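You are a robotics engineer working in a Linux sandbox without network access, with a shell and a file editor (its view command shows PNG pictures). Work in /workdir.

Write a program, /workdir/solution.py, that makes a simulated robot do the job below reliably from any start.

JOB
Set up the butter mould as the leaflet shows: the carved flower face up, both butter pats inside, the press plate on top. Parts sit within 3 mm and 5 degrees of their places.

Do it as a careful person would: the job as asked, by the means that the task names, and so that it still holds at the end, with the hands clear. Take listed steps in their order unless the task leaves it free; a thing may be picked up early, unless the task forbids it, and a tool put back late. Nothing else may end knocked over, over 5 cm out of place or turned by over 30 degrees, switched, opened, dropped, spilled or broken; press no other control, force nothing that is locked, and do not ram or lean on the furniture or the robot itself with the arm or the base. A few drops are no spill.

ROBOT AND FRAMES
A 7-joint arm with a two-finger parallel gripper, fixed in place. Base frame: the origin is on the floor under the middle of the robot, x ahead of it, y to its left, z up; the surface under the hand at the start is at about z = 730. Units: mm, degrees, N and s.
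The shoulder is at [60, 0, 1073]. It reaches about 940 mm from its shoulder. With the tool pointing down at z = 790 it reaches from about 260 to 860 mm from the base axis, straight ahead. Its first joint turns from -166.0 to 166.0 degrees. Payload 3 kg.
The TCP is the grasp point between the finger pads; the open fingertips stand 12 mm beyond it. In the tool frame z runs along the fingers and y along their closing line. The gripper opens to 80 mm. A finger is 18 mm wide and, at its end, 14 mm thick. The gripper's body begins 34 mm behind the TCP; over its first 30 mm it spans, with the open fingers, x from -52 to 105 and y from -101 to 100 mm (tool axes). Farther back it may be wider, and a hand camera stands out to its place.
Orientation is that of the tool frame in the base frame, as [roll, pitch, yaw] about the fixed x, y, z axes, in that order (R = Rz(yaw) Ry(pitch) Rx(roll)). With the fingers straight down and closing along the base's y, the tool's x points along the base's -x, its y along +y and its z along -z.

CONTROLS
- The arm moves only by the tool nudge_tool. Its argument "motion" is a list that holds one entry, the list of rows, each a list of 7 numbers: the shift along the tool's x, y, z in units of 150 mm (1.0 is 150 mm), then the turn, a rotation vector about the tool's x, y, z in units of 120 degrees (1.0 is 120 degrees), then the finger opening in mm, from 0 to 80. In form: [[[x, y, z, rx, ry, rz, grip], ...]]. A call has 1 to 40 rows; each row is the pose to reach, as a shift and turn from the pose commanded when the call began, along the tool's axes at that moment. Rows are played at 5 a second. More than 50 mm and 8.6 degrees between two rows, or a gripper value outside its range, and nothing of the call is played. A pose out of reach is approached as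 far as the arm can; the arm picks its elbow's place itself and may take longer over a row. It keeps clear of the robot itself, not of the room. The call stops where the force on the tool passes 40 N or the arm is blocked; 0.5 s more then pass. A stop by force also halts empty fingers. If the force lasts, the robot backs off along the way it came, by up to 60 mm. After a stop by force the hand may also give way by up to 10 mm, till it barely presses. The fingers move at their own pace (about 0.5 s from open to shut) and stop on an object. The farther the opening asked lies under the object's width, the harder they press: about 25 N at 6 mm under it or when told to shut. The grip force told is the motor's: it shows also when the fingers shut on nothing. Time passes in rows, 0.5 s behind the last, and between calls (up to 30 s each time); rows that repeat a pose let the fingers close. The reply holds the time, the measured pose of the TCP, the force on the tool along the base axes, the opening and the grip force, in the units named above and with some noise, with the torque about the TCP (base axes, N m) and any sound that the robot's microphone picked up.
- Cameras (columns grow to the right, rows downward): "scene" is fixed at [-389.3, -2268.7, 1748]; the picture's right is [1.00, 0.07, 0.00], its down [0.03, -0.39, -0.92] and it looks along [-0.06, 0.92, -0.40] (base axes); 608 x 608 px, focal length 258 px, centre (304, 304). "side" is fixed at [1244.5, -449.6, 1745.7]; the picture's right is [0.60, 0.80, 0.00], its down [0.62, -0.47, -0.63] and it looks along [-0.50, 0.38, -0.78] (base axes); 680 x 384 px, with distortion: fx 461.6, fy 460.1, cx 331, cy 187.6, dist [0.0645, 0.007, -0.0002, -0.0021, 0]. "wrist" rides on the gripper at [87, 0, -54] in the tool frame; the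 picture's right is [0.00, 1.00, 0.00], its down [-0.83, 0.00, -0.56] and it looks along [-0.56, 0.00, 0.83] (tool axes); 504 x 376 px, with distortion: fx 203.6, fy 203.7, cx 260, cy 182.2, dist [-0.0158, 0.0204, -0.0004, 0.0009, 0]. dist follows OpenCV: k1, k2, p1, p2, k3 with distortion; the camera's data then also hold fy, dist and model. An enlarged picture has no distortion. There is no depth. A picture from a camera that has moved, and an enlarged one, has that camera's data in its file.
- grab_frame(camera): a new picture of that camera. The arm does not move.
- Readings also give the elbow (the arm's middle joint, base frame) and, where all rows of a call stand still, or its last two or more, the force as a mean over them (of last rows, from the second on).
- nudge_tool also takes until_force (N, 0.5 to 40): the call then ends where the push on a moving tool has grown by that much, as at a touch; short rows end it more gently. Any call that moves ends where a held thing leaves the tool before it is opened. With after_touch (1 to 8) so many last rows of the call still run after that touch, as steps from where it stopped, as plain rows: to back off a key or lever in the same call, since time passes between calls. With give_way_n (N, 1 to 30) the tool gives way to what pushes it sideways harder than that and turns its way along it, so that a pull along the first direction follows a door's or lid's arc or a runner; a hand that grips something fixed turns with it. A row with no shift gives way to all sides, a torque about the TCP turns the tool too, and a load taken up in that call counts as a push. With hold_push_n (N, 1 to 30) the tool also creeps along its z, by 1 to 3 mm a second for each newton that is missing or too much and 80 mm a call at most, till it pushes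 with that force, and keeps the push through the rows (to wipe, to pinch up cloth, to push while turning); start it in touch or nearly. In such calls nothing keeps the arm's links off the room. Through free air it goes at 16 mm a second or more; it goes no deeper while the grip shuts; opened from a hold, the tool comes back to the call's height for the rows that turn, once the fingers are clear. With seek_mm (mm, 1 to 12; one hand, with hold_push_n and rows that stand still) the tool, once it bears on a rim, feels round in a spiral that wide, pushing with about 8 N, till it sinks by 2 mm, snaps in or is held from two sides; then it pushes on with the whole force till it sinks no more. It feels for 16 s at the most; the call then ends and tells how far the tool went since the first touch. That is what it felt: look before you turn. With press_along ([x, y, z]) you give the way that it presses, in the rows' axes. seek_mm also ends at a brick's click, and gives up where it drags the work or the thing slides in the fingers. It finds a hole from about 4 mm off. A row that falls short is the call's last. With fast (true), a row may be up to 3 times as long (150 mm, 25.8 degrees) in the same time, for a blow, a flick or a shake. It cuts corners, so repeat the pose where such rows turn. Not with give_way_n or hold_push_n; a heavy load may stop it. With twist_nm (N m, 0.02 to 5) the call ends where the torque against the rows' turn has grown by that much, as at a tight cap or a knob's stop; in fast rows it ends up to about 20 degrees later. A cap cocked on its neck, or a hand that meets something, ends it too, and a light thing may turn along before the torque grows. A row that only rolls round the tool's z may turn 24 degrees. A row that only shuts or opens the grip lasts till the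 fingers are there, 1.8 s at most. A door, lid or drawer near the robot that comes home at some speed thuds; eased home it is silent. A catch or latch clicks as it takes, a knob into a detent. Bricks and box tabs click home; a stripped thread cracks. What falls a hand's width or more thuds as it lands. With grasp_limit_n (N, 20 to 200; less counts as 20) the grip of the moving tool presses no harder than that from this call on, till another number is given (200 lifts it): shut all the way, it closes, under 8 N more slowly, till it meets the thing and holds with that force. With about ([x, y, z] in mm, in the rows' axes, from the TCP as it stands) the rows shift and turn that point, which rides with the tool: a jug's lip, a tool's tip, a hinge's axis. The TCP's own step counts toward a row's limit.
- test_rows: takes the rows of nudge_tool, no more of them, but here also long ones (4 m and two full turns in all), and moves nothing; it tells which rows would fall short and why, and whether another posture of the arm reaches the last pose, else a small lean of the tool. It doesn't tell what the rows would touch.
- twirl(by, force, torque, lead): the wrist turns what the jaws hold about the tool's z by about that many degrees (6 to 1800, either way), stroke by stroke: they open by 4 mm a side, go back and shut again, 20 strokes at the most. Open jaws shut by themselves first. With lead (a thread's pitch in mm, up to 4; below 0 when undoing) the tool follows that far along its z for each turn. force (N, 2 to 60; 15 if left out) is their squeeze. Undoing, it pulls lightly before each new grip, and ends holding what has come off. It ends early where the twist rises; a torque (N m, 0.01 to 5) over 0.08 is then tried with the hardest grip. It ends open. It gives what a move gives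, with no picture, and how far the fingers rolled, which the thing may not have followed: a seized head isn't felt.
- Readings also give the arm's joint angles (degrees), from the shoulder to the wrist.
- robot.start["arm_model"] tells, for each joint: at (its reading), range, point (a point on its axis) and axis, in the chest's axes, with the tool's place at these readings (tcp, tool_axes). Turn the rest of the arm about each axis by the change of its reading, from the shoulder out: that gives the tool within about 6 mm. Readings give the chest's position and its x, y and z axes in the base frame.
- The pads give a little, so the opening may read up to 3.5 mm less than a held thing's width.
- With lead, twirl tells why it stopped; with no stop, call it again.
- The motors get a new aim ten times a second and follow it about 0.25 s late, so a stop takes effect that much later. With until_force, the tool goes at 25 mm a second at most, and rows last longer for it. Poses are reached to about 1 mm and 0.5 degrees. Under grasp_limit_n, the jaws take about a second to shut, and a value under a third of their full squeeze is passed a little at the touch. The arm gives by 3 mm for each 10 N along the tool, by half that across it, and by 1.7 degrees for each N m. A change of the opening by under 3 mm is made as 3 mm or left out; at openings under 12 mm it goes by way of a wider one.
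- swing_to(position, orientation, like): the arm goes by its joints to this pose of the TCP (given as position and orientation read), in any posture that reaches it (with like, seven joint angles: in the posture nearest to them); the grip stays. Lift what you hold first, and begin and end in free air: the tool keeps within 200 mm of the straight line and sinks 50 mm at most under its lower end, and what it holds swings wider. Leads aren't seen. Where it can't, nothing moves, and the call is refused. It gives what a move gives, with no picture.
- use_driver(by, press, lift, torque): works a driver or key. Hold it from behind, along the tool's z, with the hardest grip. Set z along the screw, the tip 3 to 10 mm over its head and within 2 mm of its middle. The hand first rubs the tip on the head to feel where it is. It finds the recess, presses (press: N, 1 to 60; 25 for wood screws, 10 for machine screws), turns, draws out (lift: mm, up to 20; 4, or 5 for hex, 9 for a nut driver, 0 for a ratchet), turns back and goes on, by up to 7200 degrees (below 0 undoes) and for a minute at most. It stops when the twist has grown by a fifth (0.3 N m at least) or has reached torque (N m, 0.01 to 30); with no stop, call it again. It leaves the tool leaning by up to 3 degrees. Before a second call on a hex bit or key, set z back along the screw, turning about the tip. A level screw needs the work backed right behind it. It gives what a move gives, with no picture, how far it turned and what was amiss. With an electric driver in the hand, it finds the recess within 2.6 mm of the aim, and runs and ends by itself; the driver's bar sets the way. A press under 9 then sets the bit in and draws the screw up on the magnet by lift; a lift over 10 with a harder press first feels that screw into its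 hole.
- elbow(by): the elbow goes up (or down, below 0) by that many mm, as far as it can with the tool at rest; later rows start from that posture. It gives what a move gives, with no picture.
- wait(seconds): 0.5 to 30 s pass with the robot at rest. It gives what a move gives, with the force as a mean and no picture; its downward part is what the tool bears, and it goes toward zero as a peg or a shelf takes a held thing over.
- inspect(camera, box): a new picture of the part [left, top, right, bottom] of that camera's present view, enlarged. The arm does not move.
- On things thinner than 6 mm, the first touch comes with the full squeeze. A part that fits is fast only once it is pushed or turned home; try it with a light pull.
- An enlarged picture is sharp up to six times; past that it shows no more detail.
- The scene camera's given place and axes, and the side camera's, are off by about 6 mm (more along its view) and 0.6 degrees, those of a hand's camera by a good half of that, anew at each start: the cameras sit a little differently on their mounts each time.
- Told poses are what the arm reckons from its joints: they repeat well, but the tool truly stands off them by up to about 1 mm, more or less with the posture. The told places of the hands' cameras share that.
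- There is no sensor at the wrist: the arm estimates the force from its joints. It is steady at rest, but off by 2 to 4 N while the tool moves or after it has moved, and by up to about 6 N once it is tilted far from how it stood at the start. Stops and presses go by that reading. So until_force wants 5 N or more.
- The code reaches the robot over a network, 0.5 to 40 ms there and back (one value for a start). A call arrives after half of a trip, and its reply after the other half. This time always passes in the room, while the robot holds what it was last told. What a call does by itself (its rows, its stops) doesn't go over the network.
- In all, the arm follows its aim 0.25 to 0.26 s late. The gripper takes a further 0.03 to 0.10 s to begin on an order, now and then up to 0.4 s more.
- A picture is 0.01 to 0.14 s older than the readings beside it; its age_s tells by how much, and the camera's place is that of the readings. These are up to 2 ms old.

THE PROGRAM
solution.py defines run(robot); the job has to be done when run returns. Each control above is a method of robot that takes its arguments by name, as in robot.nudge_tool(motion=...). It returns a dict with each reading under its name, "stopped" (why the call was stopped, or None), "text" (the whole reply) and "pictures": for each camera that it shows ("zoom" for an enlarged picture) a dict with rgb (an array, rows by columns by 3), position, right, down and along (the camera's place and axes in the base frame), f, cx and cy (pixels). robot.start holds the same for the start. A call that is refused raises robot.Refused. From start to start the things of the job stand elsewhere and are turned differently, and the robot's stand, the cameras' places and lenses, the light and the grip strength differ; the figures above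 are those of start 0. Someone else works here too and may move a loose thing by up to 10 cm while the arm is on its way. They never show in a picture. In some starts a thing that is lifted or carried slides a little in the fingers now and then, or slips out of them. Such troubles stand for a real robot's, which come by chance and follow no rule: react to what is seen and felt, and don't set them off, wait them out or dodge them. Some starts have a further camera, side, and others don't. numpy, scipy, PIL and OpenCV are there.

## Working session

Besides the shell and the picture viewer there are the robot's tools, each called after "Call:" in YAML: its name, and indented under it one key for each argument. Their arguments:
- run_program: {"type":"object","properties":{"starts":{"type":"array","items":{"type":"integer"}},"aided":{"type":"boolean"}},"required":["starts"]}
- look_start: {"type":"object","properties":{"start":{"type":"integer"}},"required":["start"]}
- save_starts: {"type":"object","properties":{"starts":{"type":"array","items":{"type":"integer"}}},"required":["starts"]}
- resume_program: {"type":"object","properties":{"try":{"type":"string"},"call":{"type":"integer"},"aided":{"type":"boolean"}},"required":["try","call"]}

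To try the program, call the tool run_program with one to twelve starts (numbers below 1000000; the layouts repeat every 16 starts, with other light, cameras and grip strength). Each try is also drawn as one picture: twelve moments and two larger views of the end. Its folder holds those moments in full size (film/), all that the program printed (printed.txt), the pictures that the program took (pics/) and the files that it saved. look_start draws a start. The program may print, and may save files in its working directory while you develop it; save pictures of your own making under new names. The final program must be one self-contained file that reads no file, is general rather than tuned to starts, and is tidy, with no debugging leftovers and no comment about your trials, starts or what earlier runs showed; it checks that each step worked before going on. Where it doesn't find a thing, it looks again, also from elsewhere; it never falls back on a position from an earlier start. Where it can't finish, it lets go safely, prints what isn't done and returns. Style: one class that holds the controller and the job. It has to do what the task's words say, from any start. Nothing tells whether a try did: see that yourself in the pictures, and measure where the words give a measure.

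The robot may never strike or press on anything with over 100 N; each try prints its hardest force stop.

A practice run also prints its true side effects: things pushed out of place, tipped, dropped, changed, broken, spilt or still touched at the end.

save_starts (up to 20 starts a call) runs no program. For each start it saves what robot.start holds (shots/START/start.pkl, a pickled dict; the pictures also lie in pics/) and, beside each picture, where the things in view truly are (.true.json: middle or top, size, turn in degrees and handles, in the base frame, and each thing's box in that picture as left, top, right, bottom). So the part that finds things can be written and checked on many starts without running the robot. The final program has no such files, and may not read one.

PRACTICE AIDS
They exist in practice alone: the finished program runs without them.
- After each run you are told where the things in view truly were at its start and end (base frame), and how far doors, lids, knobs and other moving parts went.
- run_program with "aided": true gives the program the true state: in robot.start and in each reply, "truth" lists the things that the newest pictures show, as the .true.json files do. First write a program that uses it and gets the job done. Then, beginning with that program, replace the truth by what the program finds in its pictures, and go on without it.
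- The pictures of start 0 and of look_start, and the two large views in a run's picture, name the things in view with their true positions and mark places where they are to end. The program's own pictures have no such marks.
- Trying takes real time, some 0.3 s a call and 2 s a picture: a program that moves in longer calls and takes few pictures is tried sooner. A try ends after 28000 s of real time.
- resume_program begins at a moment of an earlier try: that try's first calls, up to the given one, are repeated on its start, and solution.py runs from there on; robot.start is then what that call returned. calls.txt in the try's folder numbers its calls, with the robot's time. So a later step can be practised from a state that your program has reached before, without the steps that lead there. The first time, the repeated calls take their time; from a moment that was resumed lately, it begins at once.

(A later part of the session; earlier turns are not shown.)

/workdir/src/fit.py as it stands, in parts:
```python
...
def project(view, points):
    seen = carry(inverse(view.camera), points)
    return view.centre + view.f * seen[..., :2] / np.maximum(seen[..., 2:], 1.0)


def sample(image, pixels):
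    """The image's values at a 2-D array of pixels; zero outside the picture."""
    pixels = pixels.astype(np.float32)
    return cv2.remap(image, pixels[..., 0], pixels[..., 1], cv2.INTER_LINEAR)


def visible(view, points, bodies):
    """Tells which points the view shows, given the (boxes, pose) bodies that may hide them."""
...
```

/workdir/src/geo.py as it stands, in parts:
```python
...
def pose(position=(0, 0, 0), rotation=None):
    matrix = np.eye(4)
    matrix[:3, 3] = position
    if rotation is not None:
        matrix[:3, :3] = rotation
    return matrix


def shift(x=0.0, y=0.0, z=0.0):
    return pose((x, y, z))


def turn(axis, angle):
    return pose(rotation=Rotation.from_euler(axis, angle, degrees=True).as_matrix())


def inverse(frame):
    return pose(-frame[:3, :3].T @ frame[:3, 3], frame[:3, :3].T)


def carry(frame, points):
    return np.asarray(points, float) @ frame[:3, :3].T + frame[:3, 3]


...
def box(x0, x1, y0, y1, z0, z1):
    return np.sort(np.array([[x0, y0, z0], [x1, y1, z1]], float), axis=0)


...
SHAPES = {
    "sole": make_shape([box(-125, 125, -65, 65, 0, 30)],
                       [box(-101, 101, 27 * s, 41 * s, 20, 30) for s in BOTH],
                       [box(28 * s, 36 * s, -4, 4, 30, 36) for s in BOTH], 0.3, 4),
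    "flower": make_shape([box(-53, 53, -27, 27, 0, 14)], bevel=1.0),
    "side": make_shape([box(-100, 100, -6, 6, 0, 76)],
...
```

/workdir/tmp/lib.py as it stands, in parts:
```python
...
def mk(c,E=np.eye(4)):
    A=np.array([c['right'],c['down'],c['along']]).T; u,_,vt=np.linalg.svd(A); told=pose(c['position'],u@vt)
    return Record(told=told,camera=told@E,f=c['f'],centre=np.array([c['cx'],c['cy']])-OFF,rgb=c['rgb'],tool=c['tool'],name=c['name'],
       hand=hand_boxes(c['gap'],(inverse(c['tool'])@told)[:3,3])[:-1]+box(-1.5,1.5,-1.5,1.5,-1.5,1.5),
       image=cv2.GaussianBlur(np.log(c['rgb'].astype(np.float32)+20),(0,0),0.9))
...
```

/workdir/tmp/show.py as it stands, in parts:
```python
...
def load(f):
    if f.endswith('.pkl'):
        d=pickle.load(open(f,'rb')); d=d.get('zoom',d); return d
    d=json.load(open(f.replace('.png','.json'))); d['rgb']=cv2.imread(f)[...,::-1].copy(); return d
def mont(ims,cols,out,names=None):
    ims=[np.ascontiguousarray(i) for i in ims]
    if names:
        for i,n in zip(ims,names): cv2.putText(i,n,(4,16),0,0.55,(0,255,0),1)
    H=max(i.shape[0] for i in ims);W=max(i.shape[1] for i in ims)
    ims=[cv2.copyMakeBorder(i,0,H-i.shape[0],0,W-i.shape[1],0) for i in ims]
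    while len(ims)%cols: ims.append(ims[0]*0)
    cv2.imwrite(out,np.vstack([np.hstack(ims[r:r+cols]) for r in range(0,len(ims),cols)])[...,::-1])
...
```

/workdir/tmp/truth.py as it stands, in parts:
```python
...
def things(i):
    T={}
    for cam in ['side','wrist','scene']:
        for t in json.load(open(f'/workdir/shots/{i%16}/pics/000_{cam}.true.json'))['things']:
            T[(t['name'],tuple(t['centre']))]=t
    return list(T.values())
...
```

```bash
cd /workdir && cat src/survey_dev.py && cat tmp/lib.py tmp/t1.py tmp/data.py tmp/truth.py tmp/show.py
```

```text
DOWN = np.diag([-1.0, 1.0, -1.0])
import pickle

def mat_search(c, level=740.0, cell=5.0):
    cam = pose(c["position"], np.array([c["right"], c["down"], c["along"]]).T)
    g = np.arange(-1200, 1200, cell)
    P = np.stack([*np.meshgrid(g, g), np.full((len(g), len(g)), level)], -1)
    q = carry(inverse(cam), P)
    uv = (q[..., :2] / np.maximum(q[..., 2:], 1) * c["f"] + [c["cx"], c["cy"]] - .5).astype(np.float32)
    rgb = cv2.GaussianBlur(c["rgb"].astype(np.float32), (0, 0), 1) + 4
    tint = np.log(rgb[..., 2] / rgb[..., 0])
    blue = np.clip((tint - np.percentile(tint, 98.5) + 0.3) / 0.15, 0, 1).astype(np.float32)
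    plan = cv2.remap(blue, uv[..., 0], uv[..., 1], cv2.INTER_LINEAR)
    seen = cv2.remap(np.ones_like(blue), uv[..., 0], uv[..., 1], cv2.INTER_LINEAR)
    x, y = np.meshgrid(np.arange(-420, 421, cell), np.arange(-420, 421, cell))
    best = None
    for yaw in range(0, 180, 3):
        a = np.radians(yaw)
        u, v = np.abs(x * np.cos(a) + y * np.sin(a)), np.abs(y * np.cos(a) - x * np.sin(a))
        k = np.where((u < 380) & (v < 140), 1.0, np.where((u < 405) & (v < 175), -0.6, 0))
        k[(u < 125) & (v < 65)] = -0.5
        s = cv2.filter2D(plan, -1, k.astype(np.float32), borderType=cv2.BORDER_CONSTANT)
        s -= 0.3 * cv2.filter2D(seen - plan, -1, np.maximum(k, 0).astype(np.float32), borderType=cv2.BORDER_CONSTANT)
        i, j = np.unravel_index(s.argmax(), s.shape)
        if best is None or s[i, j] > best[0]:
            best = s[i, j], g[j], g[i], yaw
    s, x, y, yaw = best
    if wrap(yaw + 90 - heading([x, y])) ** 2 > 90 ** 2:
        yaw -= 180
    return s * cell ** 2 / (760 * 280), shift(x, y, level) @ turn("z", yaw)


class Dev:
    def __init__(self, robot):
        self.robot = robot
        self.read(robot.start)
        self.aim = self.tool.copy()
        self.opening = 80.0
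        c = robot.start["pictures"]["wrist"]
        self.lens = c
        self.mount = inverse(self.tool) @ pose(c["position"], np.array([c["right"], c["down"], c["along"]]).T)
        self.log = []
        self.shoulder = np.array([60, 0, 1073.0])

    def read(self, reply):
        self.tool = pose(reply["position"], Rotation.from_euler("xyz", reply["orientation"], degrees=True).as_matrix())
        self.gap = reply["finger_gap"]
        self.joints = reply["joint angles"]

    def split(self, T):
        axis = np.cross(-UP, T[:3, 2])
        tilt = unit(axis) * np.degrees(np.arctan2(np.linalg.norm(axis), -T[2, 2]))
        flat = Rotation.from_rotvec(-tilt, degrees=True).as_matrix() @ T[:3, :3]
        az = heading(T[:3, 3] - 207 * T[:3, 2] - self.shoulder)
        j7 = wrap(az - heading(-flat[:, 0]) + 45) - 45
        return np.r_[T[:3, 3], tilt, az - j7], j7

    def join(self, s):
        return pose(s[:3], Rotation.from_rotvec(s[3:6], degrees=True).as_matrix() @ turn("z", s[6])[:3, :3] @ DOWN)

    def go(self, T, stride=40):
        a, b = self.split(self.aim)[0], self.split(T)[0]
        n = int(max(1, np.ceil(np.linalg.norm((b - a)[:3]) / stride), np.ceil((np.linalg.norm((b - a)[3:6]) + abs(b[6] - a[6])) / 8)))
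        path = [self.join(a + (b - a) * (i + 1) / n) for i in range(n)]
        for i in range(0, n, 20):
            rows = [[*map(float, to_step(inverse(self.aim) @ p) / ([150] * 3 + [120] * 3)), self.opening] for p in path[i:i + 20]]
            o = self.robot.nudge_tool(motion=[rows + rows[-1:]])
            self.read(o)
            self.aim = path[i:i + 20][-1]
            e = to_step(inverse(self.aim) @ self.tool)
            print("go", np.round(self.aim[:3, 3]), "j7 est", round(self.split(self.aim)[1]), self.joints, np.round(e, 1), o["stopped"])
            if np.abs(e).max() > 3:
                print(o["text"])
                self.aim = self.tool.copy()

    def look(self, name, P=None, zoom=1.0):
        u, v = 252, 188
        if P is not None:
            q = carry(inverse(self.tool @ self.mount), P)
            u, v = q[:2] / q[2] * self.lens["f"] + [self.lens["cx"], self.lens["cy"]]
        w, h = 252 / zoom, 188 / zoom
        u, v = np.clip(u, w, 504 - w), np.clip(v, h, 376 - h)
        c = dict(self.robot.inspect(camera="wrist", box=[int(u - w), int(v - h), int(u + w), int(v + h)])["pictures"]["zoom"])
        d = dict(c); d["rgb"] = cv2.imencode(".png", c["rgb"])[1]
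        self.log.append(dict(d, name=name, tool=self.tool, gap=self.gap, joints=self.joints))
        return c

    def view_pose(self, P, yaw, dist, slant, pitch=0):
        R = turn("z", yaw) @ pose(rotation=DOWN) @ turn("y", pitch)
        d = turn("z", yaw)[:3, :3] @ [np.sin(np.radians(slant)), 0, -np.cos(np.radians(slant))]
        return pose(P - d * dist - R[:3, :3] @ self.mount[:3, 3], R[:3, :3])


def run(robot):
    d = Dev(robot)
    s, M = mat_search(robot.start["pictures"]["wrist"]); print("mat", s, M[:3, 3], heading(M[:3, 0]))
    yaw = heading(M[:3, 1])
    d.go(d.view_pose(M[:3, 3], yaw, 400, 25))
    s, M = mat_search(d.look("over")); print("mat", s, M[:3, 3], heading(M[:3, 0]))
    yaw = heading(M[:3, 1])
    S = carry(M, [0, -10, 30])
    for g in (0, 40, 80):
        d.opening = g; d.go(d.aim); robot.wait(seconds=1); d.go(d.aim)
        d.look(f"finger{g}", d.tool[:3, 3], 1.7)
    for i, (a, slant, pitch) in enumerate([(0, 25, 0), (0, 45, -20), (0, 0, 25), (-80, 30, 0), (-80, 50, -25), (90, 30, 0), (90, 50, -25), (90, 0, 25), (180, 15, 0), (45, 30, 0)]):
        d.go(d.view_pose(S, yaw + a, 260, slant, pitch))
        d.look(f"cal{i}", S, 2.0)
    R = carry(M, [-270, 0, 50])
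    for i, a in enumerate([120, 45]):
        d.go(d.view_pose(R, yaw + a, 280, 25)); d.look(f"rack{i}", R, 1.7)
    L = carry(M, [260, -30, 20])
    for i, a in enumerate([45, -20, -90]):
        d.go(d.view_pose(L, yaw + a, 370, 18)); d.look(f"loose{i}", L, 1.3)
    pickle.dump(d.log, open("views.pkl", "wb"))
import sys,time,pickle; sys.path[:0]=['/workdir/tmp']
exec(open('/workdir/src/geo.py').read()); exec(open('/workdir/src/fit.py').read())
from data import views as loadviews
from show import mont
from truth import things, sole as truesole
np.set_printoptions(precision=2,suppress=True,linewidth=200)
OFF=0.5
def mk(c,E=np.eye(4)):
    A=np.array([c['right'],c['down'],c['along']]).T; u,_,vt=np.linalg.svd(A); told=pose(c['position'],u@vt)
    return Record(told=told,camera=told@E,f=c['f'],centre=np.array([c['cx'],c['cy']])-OFF,rgb=c['rgb'],tool=c['tool'],name=c['name'],
       hand=hand_boxes(c['gap'],(inverse(c['tool'])@told)[:3,3])[:-1]+box(-1.5,1.5,-1.5,1.5,-1.5,1.5),
       image=cv2.GaussianBlur(np.log(c['rgb'].astype(np.float32)+20),(0,0),0.9))
def draw(v,items,bodies=()):
    im=v.rgb.copy()
    for sh,T in items:
        l=outline(v,sh,T,T,bodies)
        for a in l.pixels: cv2.circle(im,tuple(int(x*8) for x in a),6,(0,255,0),-1,cv2.LINE_AA,3)
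    return im[::-1,::-1]
def calib(vs,M,verbose=False):
    fits=[fit([v],SHAPES['sole'],M,M,[6,6,4,.5,.5,1.5],[]) for v in vs]
    fits=[refine([v],SHAPES['sole'],f.pose,f.pose,M,[10,10,10,3,3,3],[]) for v,f in zip(vs,fits)]
    from scipy.optimize import least_squares
    W=[np.linalg.cholesky(np.linalg.inv(np.linalg.inv(f.information+1e-3*np.eye(6))*4+np.diag(np.square([.3,.3,.3,.05,.05,.05])))).T for f in fits]
    def raw(x):
        E=from_step(x[:6]); S=M@from_step(x[6:])
        return [to_step(inverse(S)@v.told@E@inverse(v.camera)@f.pose) for v,f in zip(vs,fits)]
    res=lambda x: np.r_[np.concatenate([w@r for w,r in zip(W,raw(x))]),x[:6]/[4,4,4,.4,.4,.4],x[9:11]/.05]
    s=least_squares(res,np.zeros(12),loss='soft_l1',f_scale=2)
    if verbose:
        for v,f,r in zip(vs,fits,raw(s.x)): print('  ',v.name,round(f.support,2),f.points,r)
        print('   sd',np.sqrt(np.diag(np.linalg.inv(s.jac.T@s.jac))))
    return from_step(s.x[:6]),M@from_step(s.x[6:])
from lib import *
for s in (2,3,6,10,13,0):
    V=loadviews(f'runs/008_start{s}'); p,a=truesole(s); M=pose(p)@turn('z',a)
    vs=[mk(V[f'cal{i}']) for i in range(10)]
    t=time.time(); E,S=calib(vs,M,s in(2,3)); print(s,'E',to_step(E),'sole',to_step(inverse(M)@S),time.time()-t)
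    pickle.dump((E,S),open(f'tmp/cal{s}.pkl','wb'))
    for sub in ([0,1,3,5,7],[1,4,6,7,8]):
        E,S=calib([vs[i] for i in sub],M); print('     ',to_step(E),'sole',to_step(inverse(M)@S))
import pickle,cv2,numpy as np
def views(path):
    L=pickle.load(open(path+'/views.pkl','rb'))
    for c in L: c['rgb']=cv2.imdecode(c['rgb'],1)
    return {c['name']:c for c in L}
import json,numpy as np
def things(i):
    T={}
    for cam in ['side','wrist','scene']:
        for t in json.load(open(f'/workdir/shots/{i%16}/pics/000_{cam}.true.json'))['things']:
            T[(t['name'],tuple(t['centre']))]=t
    return list(T.values())
def sole(i):
    b=[t for t in things(i) if 'side' in t['name']]; c=np.mean([t['centre'] for t in b],0); a=np.radians(b[0]['yaw'])
    X=np.array([np.cos(a),np.sin(a),0]);Y=np.array([-np.sin(a),np.cos(a),0]); p=c+255*X-65*Y; p[2]=740
    q=np.round((np.array([p@X,p@Y]))/1)
    return p,b[0]['yaw']
import sys,cv2,pickle,numpy as np,json,os
def load(f):
    if f.endswith('.pkl'):
        d=pickle.load(open(f,'rb')); d=d.get('zoom',d); return d
    d=json.load(open(f.replace('.png','.json'))); d['rgb']=cv2.imread(f)[...,::-1].copy(); return d
def mont(ims,cols,out,names=None):
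    ims=[np.ascontiguousarray(i) for i in ims]
    if names:
        for i,n in zip(ims,names): cv2.putText(i,n,(4,16),0,0.55,(0,255,0),1)
    H=max(i.shape[0] for i in ims);W=max(i.shape[1] for i in ims)
    ims=[cv2.copyMakeBorder(i,0,H-i.shape[0],0,W-i.shape[1],0) for i in ims]
    while len(ims)%cols: ims.append(ims[0]*0)
    cv2.imwrite(out,np.vstack([np.hstack(ims[r:r+cols]) for r in range(0,len(ims),cols)])[...,::-1])
if __name__=='__main__':
    cols=int(sys.argv[1]); sc=float(sys.argv[2]); fs=sys.argv[3:]
    ims=[cv2.resize(load(f)['rgb'][::-1,::-1],None,fx=sc,fy=sc,interpolation=cv2.INTER_CUBIC if sc>1 else cv2.INTER_AREA) for f in fs]
    mont(ims,cols,'tmp/a.png',[os.path.basename(f)[:-4] for f in fs])
```

```bash
cd /workdir && time python3 tmp/t1.py
```

```text
   cal0 0.99 370 [-0.17  0.09  0.02 -0.03 -0.05 -0.  ]
   cal1 0.99 361 [-0.04  0.07  0.02 -0.02  0.09  0.11]
   cal2 0.95 316 [ 0.42  0.16  0.12  0.13  0.   -0.01]
   cal3 0.99 268 [0.25 0.11 0.21 0.06 0.12 0.08]
   cal4 0.95 273 [-0.74 -0.31  0.15 -0.14  0.02 -0.  ]
   cal5 0.99 278 [-0.03 -0.25 -0.08 -0.04 -0.08 -0.06]
   cal6 0.99 280 [-0.54 -0.28 -0.36  0.14  0.1  -0.01]
   cal7 0.97 244 [ 0.54  0.23  0.29 -0.13 -0.03 -0.  ]
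   cal8 0.98 304 [-0.16  0.32 -0.07  0.45 -0.06 -0.03]
   cal9 0.99 342 [ 0.06 -0.07  0.08 -0.08  0.04  0.05]
   sd [0.65 0.48 0.43 0.08 0.16 0.17 0.17 0.12 0.49 0.05 0.04 0.21]
2 E [ 1.09  0.75  6.89 -0.37 -0.02  0.05] sole [ 0.3   0.28 -0.3  -0.   -0.    0.19] 1.5165443420410156
      [ 1.19  0.99  6.51 -0.37 -0.06  0.03] sole [ 0.37  0.34  0.2  -0.   -0.01  0.2 ]
      [ 1.06  1.54  6.26 -0.35  0.01  0.  ] sole [ 0.1   0.18  0.56  0.   -0.    0.24]
   cal0 0.96 370 [-0.21  0.19 -0.05 -0.12 -0.05 -0.02]
   cal1 0.98 358 [ 0.13  0.   -0.06  0.04  0.03 -0.  ]
   cal2 0.95 316 [-0.01  0.2  -0.05  0.15 -0.01  0.01]
   cal3 0.93 272 [-0.07 -0.15  0.07  0.08  0.19  0.08]
   cal4 0.94 280 [-0.32 -0.12  0.24  0.05 -0.05  0.  ]
   cal5 0.99 278 [-0.06  0.09  0.08  0.09 -0.06 -0.01]
   cal6 0.99 280 [-0.18  0.26 -0.42  0.1   0.2  -0.07]
   cal7 0.95 243 [ 1.09 -0.08  0.73  0.25 -0.   -0.05]
   cal8 0.98 311 [0.16 0.03 0.2  0.19 0.02 0.05]
   cal9 0.97 337 [-0.09 -0.09 -0.16 -0.15  0.08  0.05]
   sd [0.69 0.51 0.43 0.08 0.17 0.18 0.16 0.12 0.51 0.05 0.04 0.22]
3 E [ 4.35 -0.15  4.33  0.08 -0.13 -0.25] sole [ 0.   -0.45  1.    0.    0.01 -0.17] 0.77174973487854
      [ 4.24  0.3   3.51  0.03 -0.1  -0.25] sole [-0.06 -0.49  2.08  0.01  0.01 -0.18]
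      [ 4.09  0.8   3.85  0.14 -0.06 -0.28] sole [ 0.12 -0.56  1.91  0.01  0.01 -0.14]
6 E [ 1.63 -2.42 -1.24 -0.49 -0.17  0.33] sole [-0.12 -0.05  0.01 -0.01  0.05 -0.01] 0.8177006244659424
      [ 1.27 -2.73 -1.07 -0.52 -0.06  0.14] sole [-0.03 -0.05 -0.25 -0.    0.02  0.21]
      [ 0.7  -2.24 -1.37 -0.45  0.08  0.17] sole [-0.09 -0.07 -0.07 -0.01  0.03  0.25]
10 E [ 1.27  0.7  -7.44 -0.18  0.23  0.27] sole [ 0.6  -0.46  0.69 -0.02  0.01  0.07] 0.7459080219268799
      [ 1.81  0.6  -7.59 -0.23  0.13  0.31] sole [ 0.55 -0.59  0.79 -0.   -0.   -0.01]
      [ 1.3   1.49 -7.69 -0.08  0.21  0.31] sole [ 0.66 -0.41  1.12 -0.01  0.01  0.01]
13 E [ 3.88 -1.05 -8.23 -0.1   0.3   0.09] sole [-0.3   0.39 -0.27 -0.01  0.01 -0.07] 0.7824044227600098
      [ 3.76 -1.4  -7.92 -0.14  0.34  0.07] sole [-0.27  0.31 -0.66 -0.   -0.   -0.05]
      [ 3.73 -0.35 -8.55 -0.03  0.33  0.07] sole [-0.33  0.36  0.21 -0.01  0.02 -0.04]
0 E [-1.9   0.81  5.02  0.05  0.19  0.05] sole [-0.32  0.35  0.41  0.   -0.   -0.03] 0.6955606937408447
      [-1.65  0.93  4.66  0.03  0.15 -0.05] sole [-0.24  0.31  0.86  0.   -0.01  0.05]
      [-1.69  1.4   4.51  0.05  0.12  0.12] sole [-0.46  0.29  1.    0.    0.   -0.14]
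real	0m12.537s
user	0m18.282s
sys	0m0.313s
```

```bash
cd /workdir && cat > tmp/t2.py <<'E'
from lib import *
ims=[];nm=[]
for s in (2,3,10,13):
    V=loadviews(f'runs/008_start{s}')
    for k in ('loose0','loose1','loose2'):
        ims.append(V[k]['rgb'][::-1,::-1]); nm.append(f'{s} {k}')
mont(ims,3,'tmp/a.png',nm)
for t in things(2): print(t)
E
python3 tmp/t2.py
```

```text
{'name': 'carved flower plate', 'centre': [747.0, -197.0, 747.0], 'size': [106.0, 54.0, 14.0], 'yaw': -19.0, 'tilt': 0, 'foot_top_z': [740.0, 754.0], 'box': [158, 312, 207, 342]}
{'name': 'grooved side board', 'centre': [687.0, 295.0, 780.0], 'size': [200.0, 12.0, 76.0], 'yaw': -90.0, 'tilt': 0, 'foot_top_z': [742.0, 818.0], 'box': [312, 375, 386, 453]}
{'name': 'dark end board', 'centre': [585.0, 358.0, 775.0], 'size': [10.0, 65.0, 66.0], 'yaw': -90.0, 'tilt': 0, 'foot_top_z': [742.0, 808.0], 'box': [391, 386, 416, 425]}
{'name': 'red clamp', 'centre': [600.0, -260.0, 766.0], 'size': [16.0, 106.0, 52.0], 'yaw': -90.0, 'tilt': 0, 'foot_top_z': [740.0, 792.0], 'box': [194, 264, 232, 301]}
{'name': 'butter pat', 'centre': [527.0, -194.0, 761.0], 'size': [49.0, 50.0, 42.0], 'yaw': 51.0, 'tilt': 0, 'foot_top_z': [740.0, 782.0], 'box': [242, 271, 263, 295]}
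{'name': 'grooved side board', 'centre': [743.0, 295.0, 780.0], 'size': [200.0, 12.0, 76.0], 'yaw': -90.0, 'tilt': 0, 'foot_top_z': [742.0, 818.0], 'box': [293, 388, 367, 468]}
{'name': 'dark end board', 'centre': [585.0, 302.0, 775.0], 'size': [10.0, 65.0, 66.0], 'yaw': -90.0, 'tilt': 0, 'foot_top_z': [742.0, 808.0], 'box': [371, 372, 396, 410]}
{'name': 'red clamp', 'centre': [549.0, -352.0, 761.0], 'size': [16.0, 106.0, 52.0], 'yaw': -10.0, 'tilt': 6, 'foot_top_z': [730.0, 793.0], 'box': [193, 243, 219, 272]}
{'name': 'butter pat', 'centre': [617.0, -164.0, 761.0], 'size': [49.0, 50.0, 42.0], 'yaw': 17.0, 'tilt': 0, 'foot_top_z': [740.0, 782.0], 'box': [219, 290, 246, 318]}
{'name': 'knobbed press plate', 'centre': [730.0, -290.0, 767.0], 'size': [106.0, 54.0, 54.0], 'yaw': 0.0, 'tilt': 0, 'foot_top_z': [740.0, 794.0], 'box': [141, 288, 189, 323]}
{'name': 'butter mould sole', 'centre': [650.0, 40.0, 758.0], 'size': [250.0, 130.0, 36.0], 'yaw': -90.0, 'tilt': 0, 'foot_top_z': [740.0, 776.0], 'box': [222, 311, 338, 398]}
{'name': 'blue work board', 'centre': [660.0, 40.0, 743.0], 'size': [760.0, 280.0, 26.0], 'yaw': -90.0, 'tilt': 0, 'foot_top_z': [730.0, 756.0], 'box': [131, 264, 444, 493]}
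```

View /workdir/tmp/a.png

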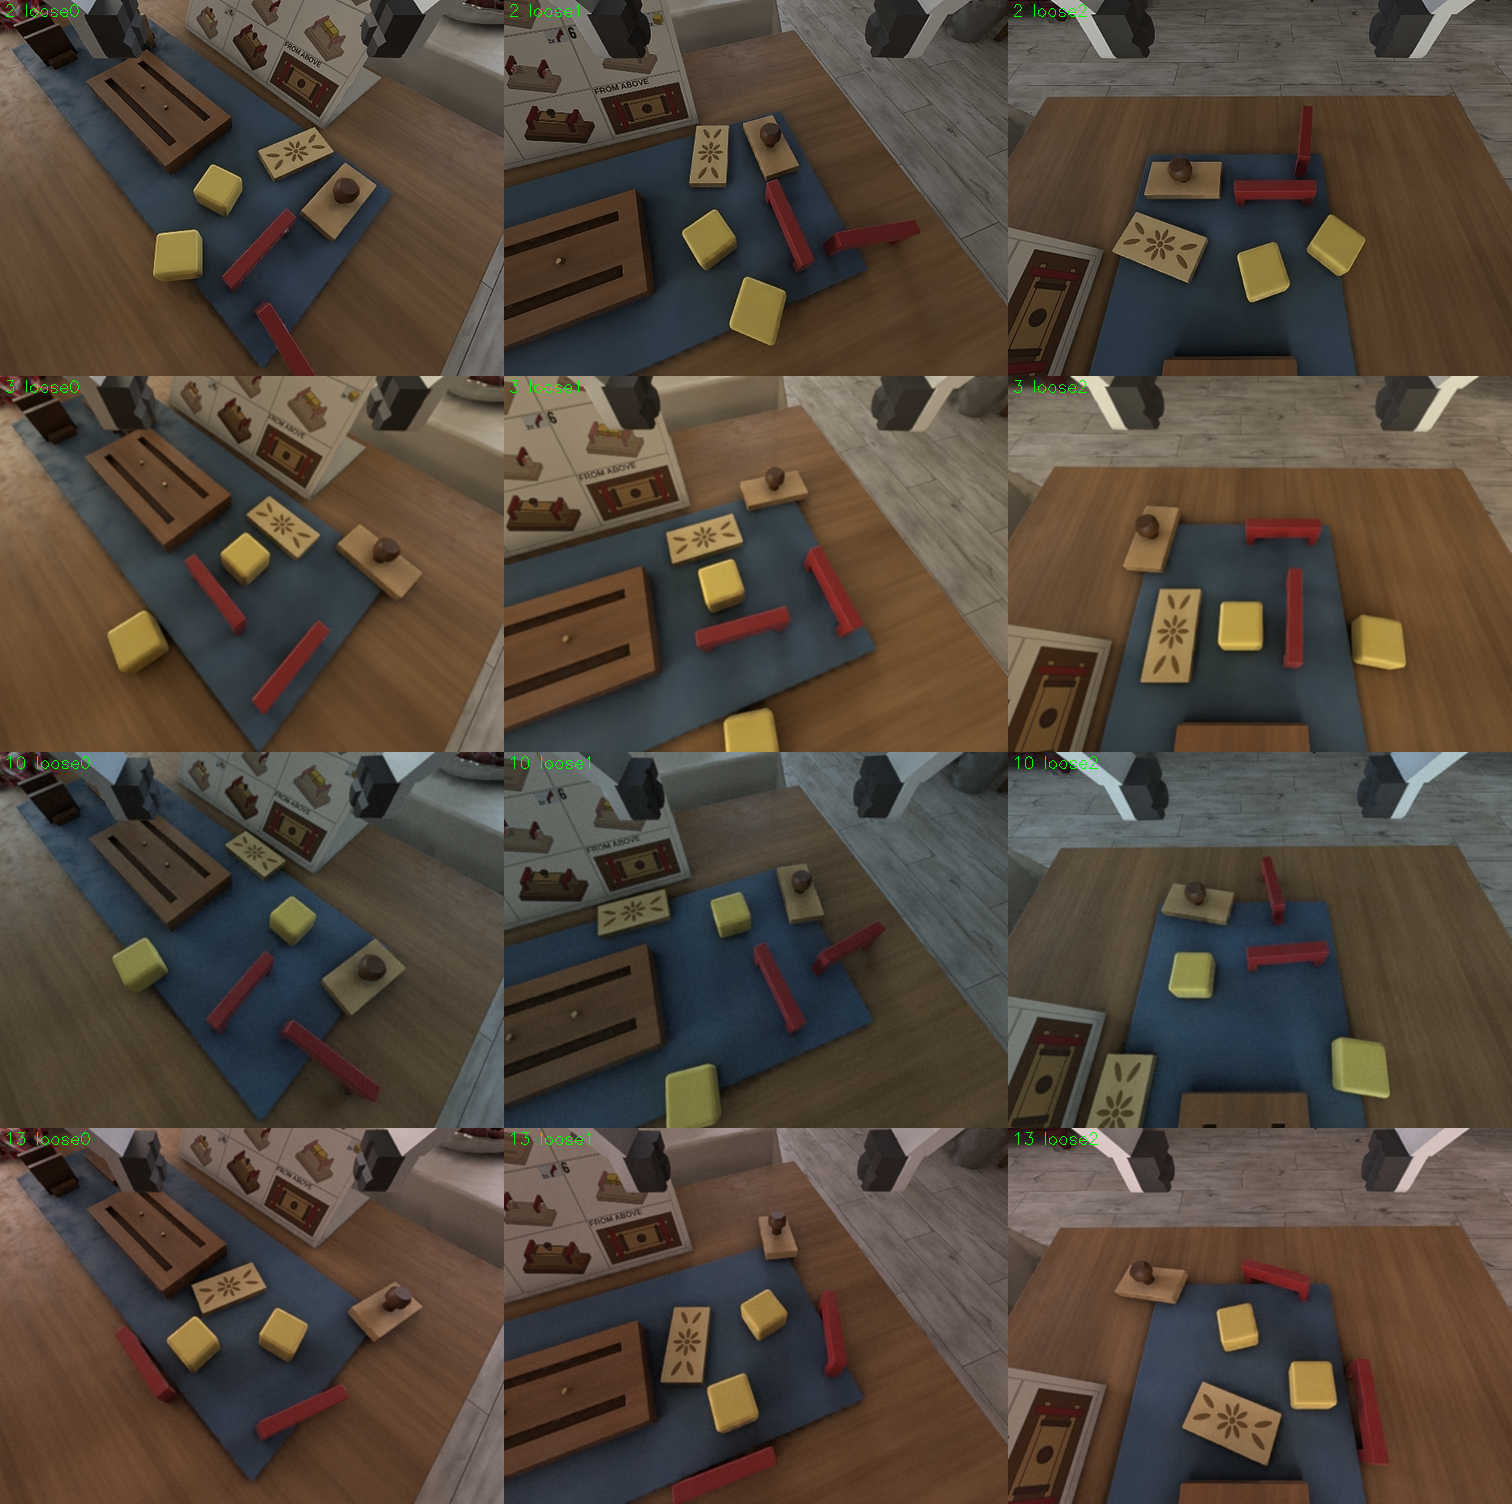

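```bash
cd /workdir && cat >> tmp/lib.py <<'E'
KIND={'carved flower plate':'flower','grooved side board':'side','dark end board':'end','red clamp':'clamp','butter pat':'pat','knobbed press plate':'press','butter mould sole':'sole'}
def trueparts(s):
    out=[]
    for t in things(s):
        if t['name'] in KIND:
            k=KIND[t['name']]; out.append((k,shift(*t['centre'])@turn('z',t['yaw'])@shift(z=-t['size'][2]/2),t['tilt']))
    return out
E
cat > tmp/t3.py <<'E'
from lib import *
def col(v,P,bodies=()):
    m=visible(v,P,bodies)
    if m.sum()<5: return None
    c=np.median(sample(np.log(v.rgb.astype(np.float32)+4),project(v,P[m])[None])[0],0)
    return np.array([c[0]-c[1],c[2]-c[1],c[1]])
def grid(a,b,z,ax=2):
    g=np.array([(x,y,z) for x in np.linspace(-a,a,9) for y in np.linspace(-b,b,9)]); return g
for s in (2,3,6,10,13,0):
    V=loadviews(f'runs/008_start{s}'); E,S=pickle.load(open(f'tmp/cal{s}.pkl','rb'))
    ref=np.median([col(mk(V[f'cal{i}'],E),carry(S,grid(120,20,30))) for i in range(10)],0)
    print(s,'ref',ref)
    parts=trueparts(s); bodies=[(SHAPES[k].boxes+box(.5,.5,.5,.5,.5,.5)*0,T) for k,T,_ in parts]
    for k,T,tilt in sorted(parts,key=lambda p:p[0])+[('mat',S,0),('table',S,0)]:
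        P={'sole':grid(120,20,31),'flower':grid(48,22,15),'side':grid(50,3,77),'end':grid(2,28,67),'clamp':grid(4,45,54),'pat':grid(18,18,43),'press':grid(48,22,15.5),'mat':grid(100,100,1)+[260,0,0],'table':grid(20,200,-9)+[450,0,0]}[k]
        cs=[col(mk(V[n],E),carry(T,P),bodies) for n in ('loose0','loose1','loose2','rack0','rack1')]
        print('   %-6s'%k,*[c-ref for c in cs if c is not None])
E
python3 tmp/t3.py
```

```text
2 ref [ 0.34 -0.39  4.16]
   clamp  [ 0.59  0.38 -0.45] [ 0.64  0.39 -0.59] [ 0.63  0.38 -0.6 ]
   clamp  [ 0.67  0.38 -0.66] [ 0.65  0.39 -0.73] [ 0.75  0.35 -0.84]
   end    [-0.21  0.34  0.52] [-0.07  0.18 -0.14] [-0.1   0.2  -0.12]
   end    [-0.25  0.32  0.41] [-0.1   0.22 -0.13] [-0.05  0.14 -0.27]
   flower [-0.2   0.04  0.73] [-0.2   0.06  0.64] [-0.2   0.04  0.62]
   pat    [-0.22 -0.28  0.81] [-0.21 -0.29  0.69] [-0.21 -0.3   0.7 ]
   pat    [-0.22 -0.26  0.82] [-0.22 -0.28  0.72] [-0.21 -0.29  0.72]
   press  [-0.13  0.05  0.48] [-0.12  0.05  0.41] [-0.13  0.02  0.4 ]
   side   [-0.13  0.04  0.64] [-0.13  0.02  0.59]
   side   [-0.14  0.04  0.68] [-0.13  0.02  0.64]
   sole   [-0.06  0.1   0.04] [-0.02  0.04 -0.13] [-0.01 -0.01 -0.12] [-0.    0.02 -0.05]
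   mat    [-0.54  0.54 -0.18] [-0.54  0.54 -0.26] [-0.52  0.54 -0.27]
   table  [-0.1   0.08  0.13] [-0.07  0.05  0.  ] [-0.06  0.02 -0.02]
3 ref [ 0.38 -0.49  4.28]
   clamp  [ 0.55  0.34 -0.42] [ 0.61  0.37 -0.43] [ 0.66  0.36 -0.55]
   clamp  [ 0.64  0.38 -0.56] [ 0.67  0.38 -0.51] [ 0.64  0.35 -0.56]
   end    [-0.22  0.33  0.33] [-0.08  0.18 -0.16] [-0.09  0.18 -0.09]
   end    [-0.26  0.34  0.35] [-0.09  0.21 -0.14] [-0.05  0.13 -0.23]
   flower [-0.2   0.04  0.66] [-0.2   0.05  0.72] [-0.19  0.02  0.66]
   pat    [-0.21 -0.27  0.69] [-0.21 -0.29  0.75] [-0.21 -0.25  0.72]
   pat    [-0.22 -0.25  0.77] [-0.22 -0.25  0.84] [-0.21 -0.28  0.78]
   press  [-0.14  0.08  0.46] [-0.15  0.1   0.55] [-0.12  0.05  0.48]
   side   [-0.13  0.04  0.57] [-0.13  0.03  0.61]
   side   [-0.14  0.03  0.62] [-0.14  0.02  0.66]
   mat    [-0.53  0.56 -0.18] [-0.53  0.55 -0.1 ] [-0.54  0.55 -0.17]
   table  [-0.07  0.05  0.12] [-0.07  0.04  0.16] [-0.07  0.02  0.1 ]
6 ref [ 0.34 -0.38  4.07]
   clamp  [ 0.63  0.36 -0.52] [ 0.68  0.35 -0.65] [ 0.69  0.35 -0.62]
   clamp  [ 0.61  0.39 -0.4 ] [ 0.66  0.38 -0.55] [ 0.64  0.4  -0.48]
   end    [-0.22  0.3   0.49] [-0.08  0.19 -0.09] [-0.09  0.18  0.01]
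   end    [-0.24  0.31  0.48] [-0.09  0.21 -0.1 ] [-0.04  0.15 -0.14]
   flower [-0.19  0.03  0.67] [-0.18  0.03  0.58] [-0.18  0.01  0.62]
   pat    [-0.2  -0.26  0.84] [-0.2  -0.29  0.75] [-0.21 -0.3   0.79]
   pat    [-0.2  -0.26  0.83] [-0.2  -0.27  0.75] [-0.2  -0.29  0.78]
   press  [-0.14  0.06  0.47] [-0.13  0.04  0.35] [-0.13  0.02  0.38]
   side   [-0.14  0.05  0.71] [-0.14  0.03  0.77]
   side   [-0.14  0.04  0.73] [-0.15  0.03  0.79]
   mat    [-0.53  0.56 -0.21] [-0.51  0.51 -0.3 ] [-0.53  0.5  -0.23]
   table  [-0.09  0.06  0.18] [-0.08  0.03  0.1 ] [-0.07  0.01  0.12]
10 ref [ 0.23 -0.32  4.13]
   clamp  [ 0.58  0.37 -0.48] [ 0.63  0.4  -0.57] [ 0.66  0.37 -0.5 ]
   clamp  [ 0.65  0.4  -0.66] [ 0.69  0.39 -0.75] [ 0.68  0.35 -0.64]
   end    [-0.2   0.3   0.33] [-0.1   0.2  -0.09] [-0.09  0.18 -0.06]
   end    [-0.22  0.29  0.3 ] [-0.1  0.2 -0.1] [-0.05  0.14 -0.2 ]
   flower [-0.18  0.01  0.55] [-0.17  0.    0.5 ] [-0.18 -0.    0.62]
   pat    [-0.21 -0.25  0.76] [-0.21 -0.29  0.7 ] [-0.21 -0.3   0.82]
   pat    [-0.22 -0.27  0.79] [-0.22 -0.25  0.74] [-0.21 -0.28  0.85]
   press  [-0.13  0.06  0.39] [-0.14  0.05  0.36] [-0.12  0.04  0.48]
   side   [-0.12  0.03  0.6 ] [-0.12  0.01  0.65]
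   side   [-0.13  0.02  0.63] [-0.13  0.02  0.67]
   sole   [-0.05  0.1   0.  ] [-0.02  0.03 -0.13] [-0.   -0.02  0.03] [-0.02  0.02  0.02]
   mat    [-0.58  0.56 -0.13] [-0.57  0.57 -0.2 ] [-0.57  0.56 -0.08]
   table  [-0.11  0.07  0.05] [-0.08  0.04  0.03] [-0.07  0.03  0.12]
13 ref [ 0.44 -0.39  4.04]
   clamp  [ 0.5   0.37 -0.26] [ 0.63  0.38 -0.47] [ 0.66  0.36 -0.41]
   clamp  [ 0.61  0.39 -0.42] [ 0.64  0.41 -0.47] [ 0.54  0.39 -0.29]
   end    [-0.18  0.33  0.47] [-0.08  0.19  0.02] [-0.11  0.23  0.15]
   end    [-0.28  0.32  0.45] [-0.11  0.26  0.06] [-0.06  0.16 -0.04]
   flower [-0.2   0.03  0.72] [-0.19  0.03  0.65] [-0.2   0.03  0.73]
   pat    [-0.22 -0.26  0.89] [-0.22 -0.28  0.84] [-0.22 -0.28  0.93]
   pat    [-0.23 -0.25  0.9 ] [-0.22 -0.26  0.83] [-0.23 -0.25  0.94]
   press  [-0.17  0.13  0.54] [-0.16  0.1   0.51] [-0.15  0.05  0.56]
   side   [-0.14  0.06  0.78] [-0.14  0.02  0.8 ]
   side   [-0.14  0.04  0.81] [-0.14  0.03  0.82]
   sole   [-0.07  0.12  0.13] [-0.04  0.04  0.02] [-0.02  0.02  0.12] [-0.01  0.    0.11] [-0.02  0.    0.16]
   mat    [-0.54  0.52 -0.01] [-0.55  0.54 -0.06] [-0.54  0.54  0.04]
   table  [-0.08  0.08  0.18] [-0.08  0.05  0.15] [-0.08  0.02  0.25]
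0 ref [ 0.31 -0.34  4.4 ]
   clamp  [ 0.56  0.36 -0.41] [ 0.63  0.35 -0.56] [ 0.64  0.36 -0.5 ]
   clamp  [ 0.63  0.38 -0.53] [ 0.66  0.39 -0.61] [ 0.66  0.35 -0.55]
   end    [-0.21  0.31  0.57] [-0.07  0.16 -0.11] [-0.11  0.24 -0.01]
   end    [-0.25  0.31  0.48] [-0.1   0.22 -0.07] [-0.05  0.15 -0.2 ]
   flower [-0.18  0.02  0.62] [-0.18  0.02  0.55] [-0.18  0.    0.61]
   pat    [-0.21 -0.27  0.79] [-0.21 -0.28  0.74] [-0.21 -0.28  0.8 ]
   pat    [-0.21 -0.24  0.83] [-0.21 -0.26  0.75] [-0.21 -0.27  0.82]
   press  [-0.12  0.06  0.48] [-0.13  0.03  0.44] [-0.12  0.03  0.51]
   side   [-0.14  0.03  0.65] [-0.14  0.01  0.68]
   side   [-0.14  0.03  0.7 ] [-0.15  0.02  0.7 ]
   mat    [-0.57  0.53  0.03] [-0.56  0.54 -0.04] [-0.56  0.54 -0.  ]
   table  [-0.09  0.07  0.16] [-0.08  0.05  0.05] [-0.07  0.04  0.11]
```

```bash
cd /workdir && cat > tmp/t2.py <<'E'
from lib import *
ims=[];nm=[]
for s in (2,3):
    V=loadviews(f'runs/008_start{s}')
    for k in ('over','rack0','rack1'):
        ims.append(V[k]['rgb'][::-1,::-1]); nm.append(f'{s} {k}')
mont(ims,3,'tmp/a.png',nm)
import pprint
st=pickle.load(open('shots/0/start.pkl','rb')); pprint.pprint(st['arm_model']); print(st.keys()); print(st['text'][:1500])
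E
python3 tmp/t2.py; ls runs; grep -rh -A3 "test_rows" runs/*/printed.txt | head -20; grep -rh "fall short\|falls short" runs/*/printed.txt | head
```

```text
{'at': [13.05, -33.42, -50.32, 145.91, -29.13, 60.36, -16.74],
 'axis': [[0.0, 0.0, 1.0],
          [-0.2257, 0.9742, 0.0],
          [-0.5365, -0.1243, 0.8347],
          [0.4817, 0.767, 0.4239],
          [0.8327, -0.2498, -0.4942],
          [0.2878, 0.9577, 0.0009],
          [0.0006, 0.0007, -1.0]],
 'point': [[60.0, 0.0, 0.0],
           [60.0, 0.0, 0.0],
           [-109.5, -39.3, 263.8],
           [-52.4, -91.2, 292.8],
           [289.9, -235.9, 165.6],
           [289.9, -235.9, 165.6],
           [374.2, -261.2, 58.6]],
 'range': [[-164.0, 164.0],
           [-99.0, 99.0],
           [-164.0, 164.0],
           [6.0, 174.0],
           [-164.0, 164.0],
           [-33.0, 179.0],
           [-209.0, 119.0]],
 'slides': [False, False, False, False, False, False, False],
 'tcp': [374.3, -261.1, -41.4],
 'tool_axes': [[-1.0, -0.0001, -0.0006],
               [-0.0001, 1.0, 0.0007],
               [0.0006, 0.0007, -1.0]]}
dict_keys(['stopped', 'text', 'time', 'position', 'orientation', 'contact_force', 'moment', 'finger_gap', 'grasp_force', 'joint angles', 'elbow', 'chest position', 'chest axes', 'pictures', 'arm_model'])
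time: 0.0
position: [374.3, -261.3, 1031.4]
orientation: [-180.0, 0.0, -180.0]
contact_force: [0.0, 0.0, 0.0]
moment: [0.0, 0.0, 0.0]
finger_gap: 79.9
grasp_force: 0.1
joint angles: [13.0, -33.4, -50.3, 145.9, -29.1, 60.4, -16.7]
elbow: [-51.9, -90.9, 1365.8]
chest position: [-0.1, -0.0, 1073.0]
chest axes: [[1.0, -0.0002, 0.0], [0.0002, 1.0, 0.0], [0.0, 0.0, 1.0]]
002_start1
003_start2
004_start2
005_start15
006_start2
007_start2
008_start0
008_start10
008_start13
008_start2
008_start3
008_start6
870 {'stopped': None, 'text': 'would fall short: row 1 (row 1: the arm is stretched; short by 6.0 mm and 0.0 degrees; no clear posture reaches the last pose from here; it does with the tool turned by [21.0, -21.0, 0.0] degrees about the base axes)', 'would fall short': 'row 1 (row 1: the arm is stretched; short by 6.0 mm and 0.0 degrees; no clear posture reaches the last pose from here; it does with the tool turned by [21.0, -21.0, 0.0] degrees about the base axes)', 'pictures': {}}
878 {'stopped': None, 'text': 'would fall short: row 1 (row 1: the arm is stretched; short by 16.0 mm and 0.0 degrees; no clear posture reaches the last pose from here; it does with the tool turned by [0.0, -30.0, 0.0] degrees about the base axes)', 'would fall short': 'row 1 (row 1: the arm is stretched; short by 16.0 mm and 0.0 degrees; no clear posture reaches the last pose from here; it does with the tool turned by [0.0, -30.0, 0.0] degrees about the base axes)', 'pictures': {}}
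```

View /workdir/tmp/a.png

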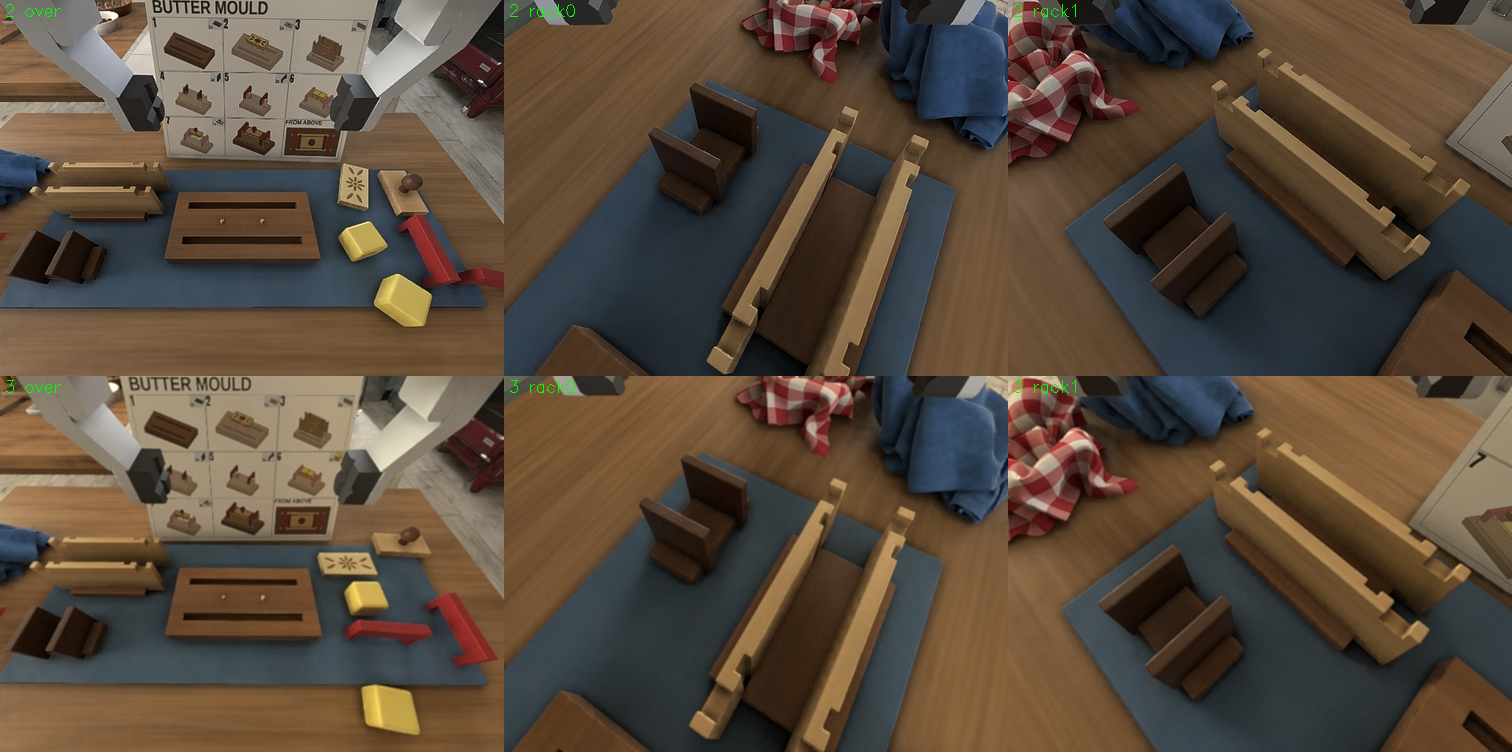

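```bash
cd /workdir && cat > tmp/t4.py <<'E'
from lib import *
import json
for s in range(16):
    p,a=truesole(s); M=pose(p)@turn('z',a)
    for t in things(s):
        if t['name'] not in KIND and 'work board' not in t['name']: print(s,t['name'],carry(inverse(M),t['centre']).round(),t['size'],t['yaw']-a,t['tilt'],t['foot_top_z'])
V=loadviews(f'runs/008_start2'); E,S=pickle.load(open(f'tmp/cal2.pkl','rb'))
def ground(v,u,w,z):
    u,w=503-u,375-w
    d=v.camera[:3,:3]@np.r_[(np.array([u,w])-v.centre)/v.f,1]; o=v.camera[:3,3]
    return carry(inverse(S),o+d*(z-o[2])/d[2])
v=mk(V['over'],E)
print(ground(v,166,158,730),ground(v,343,163,730))
v=mk(V['loose1'],E); print(ground(v,697-504,125,730))
v=mk(V['loose0'],E); print(ground(v,323,124,730),ground(v,362,94,730))
# draw candidate models
extra=np.array([box(-315,-195,13,117,0,16),box(-343,-237,-85,-45,0,16)])
from itertools import combinations
def wire(v,im,b,T):
    c=np.array(list(product(*b.T)))
    for i,j in combinations(range(8),2):
        if (c[i]!=c[j]).sum()==1:
            p=project(v,carry(T,c[[i,j]])); cv2.line(im,tuple((p[0]*8).astype(int)),tuple((p[1]*8).astype(int)),(0,255,0),1,cv2.LINE_AA,3)
ims=[]
for k in ('rack0','rack1'):
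    v=mk(V[k],E); im=v.rgb.copy()
    for b in extra: wire(v,im,b,S)
    ims.append(cv2.resize(im[::-1,::-1],None,fx=1.6,fy=1.6))
mont(ims,2,'tmp/a.png')
E
python3 tmp/t4.py
```

```text
8 breakfast tray [ 291. -164. -160.] [320.0, 280.0, 20.0] 0.0 0 [570.0, 590.0]
11 breakfast tray [ 290. -164. -160.] [320.0, 280.0, 20.0] 0.0 0 [570.0, 590.0]
14 breakfast tray [ 290. -165. -160.] [320.0, 280.0, 20.0] 0.0 0 [570.0, 590.0]
[-189.62  194.45   -9.69] [244.11 177.04  -9.72]
[230.27 174.41  -9.72]
[228.79 189.02  -9.72] [238.95 303.22  -9.72]
```

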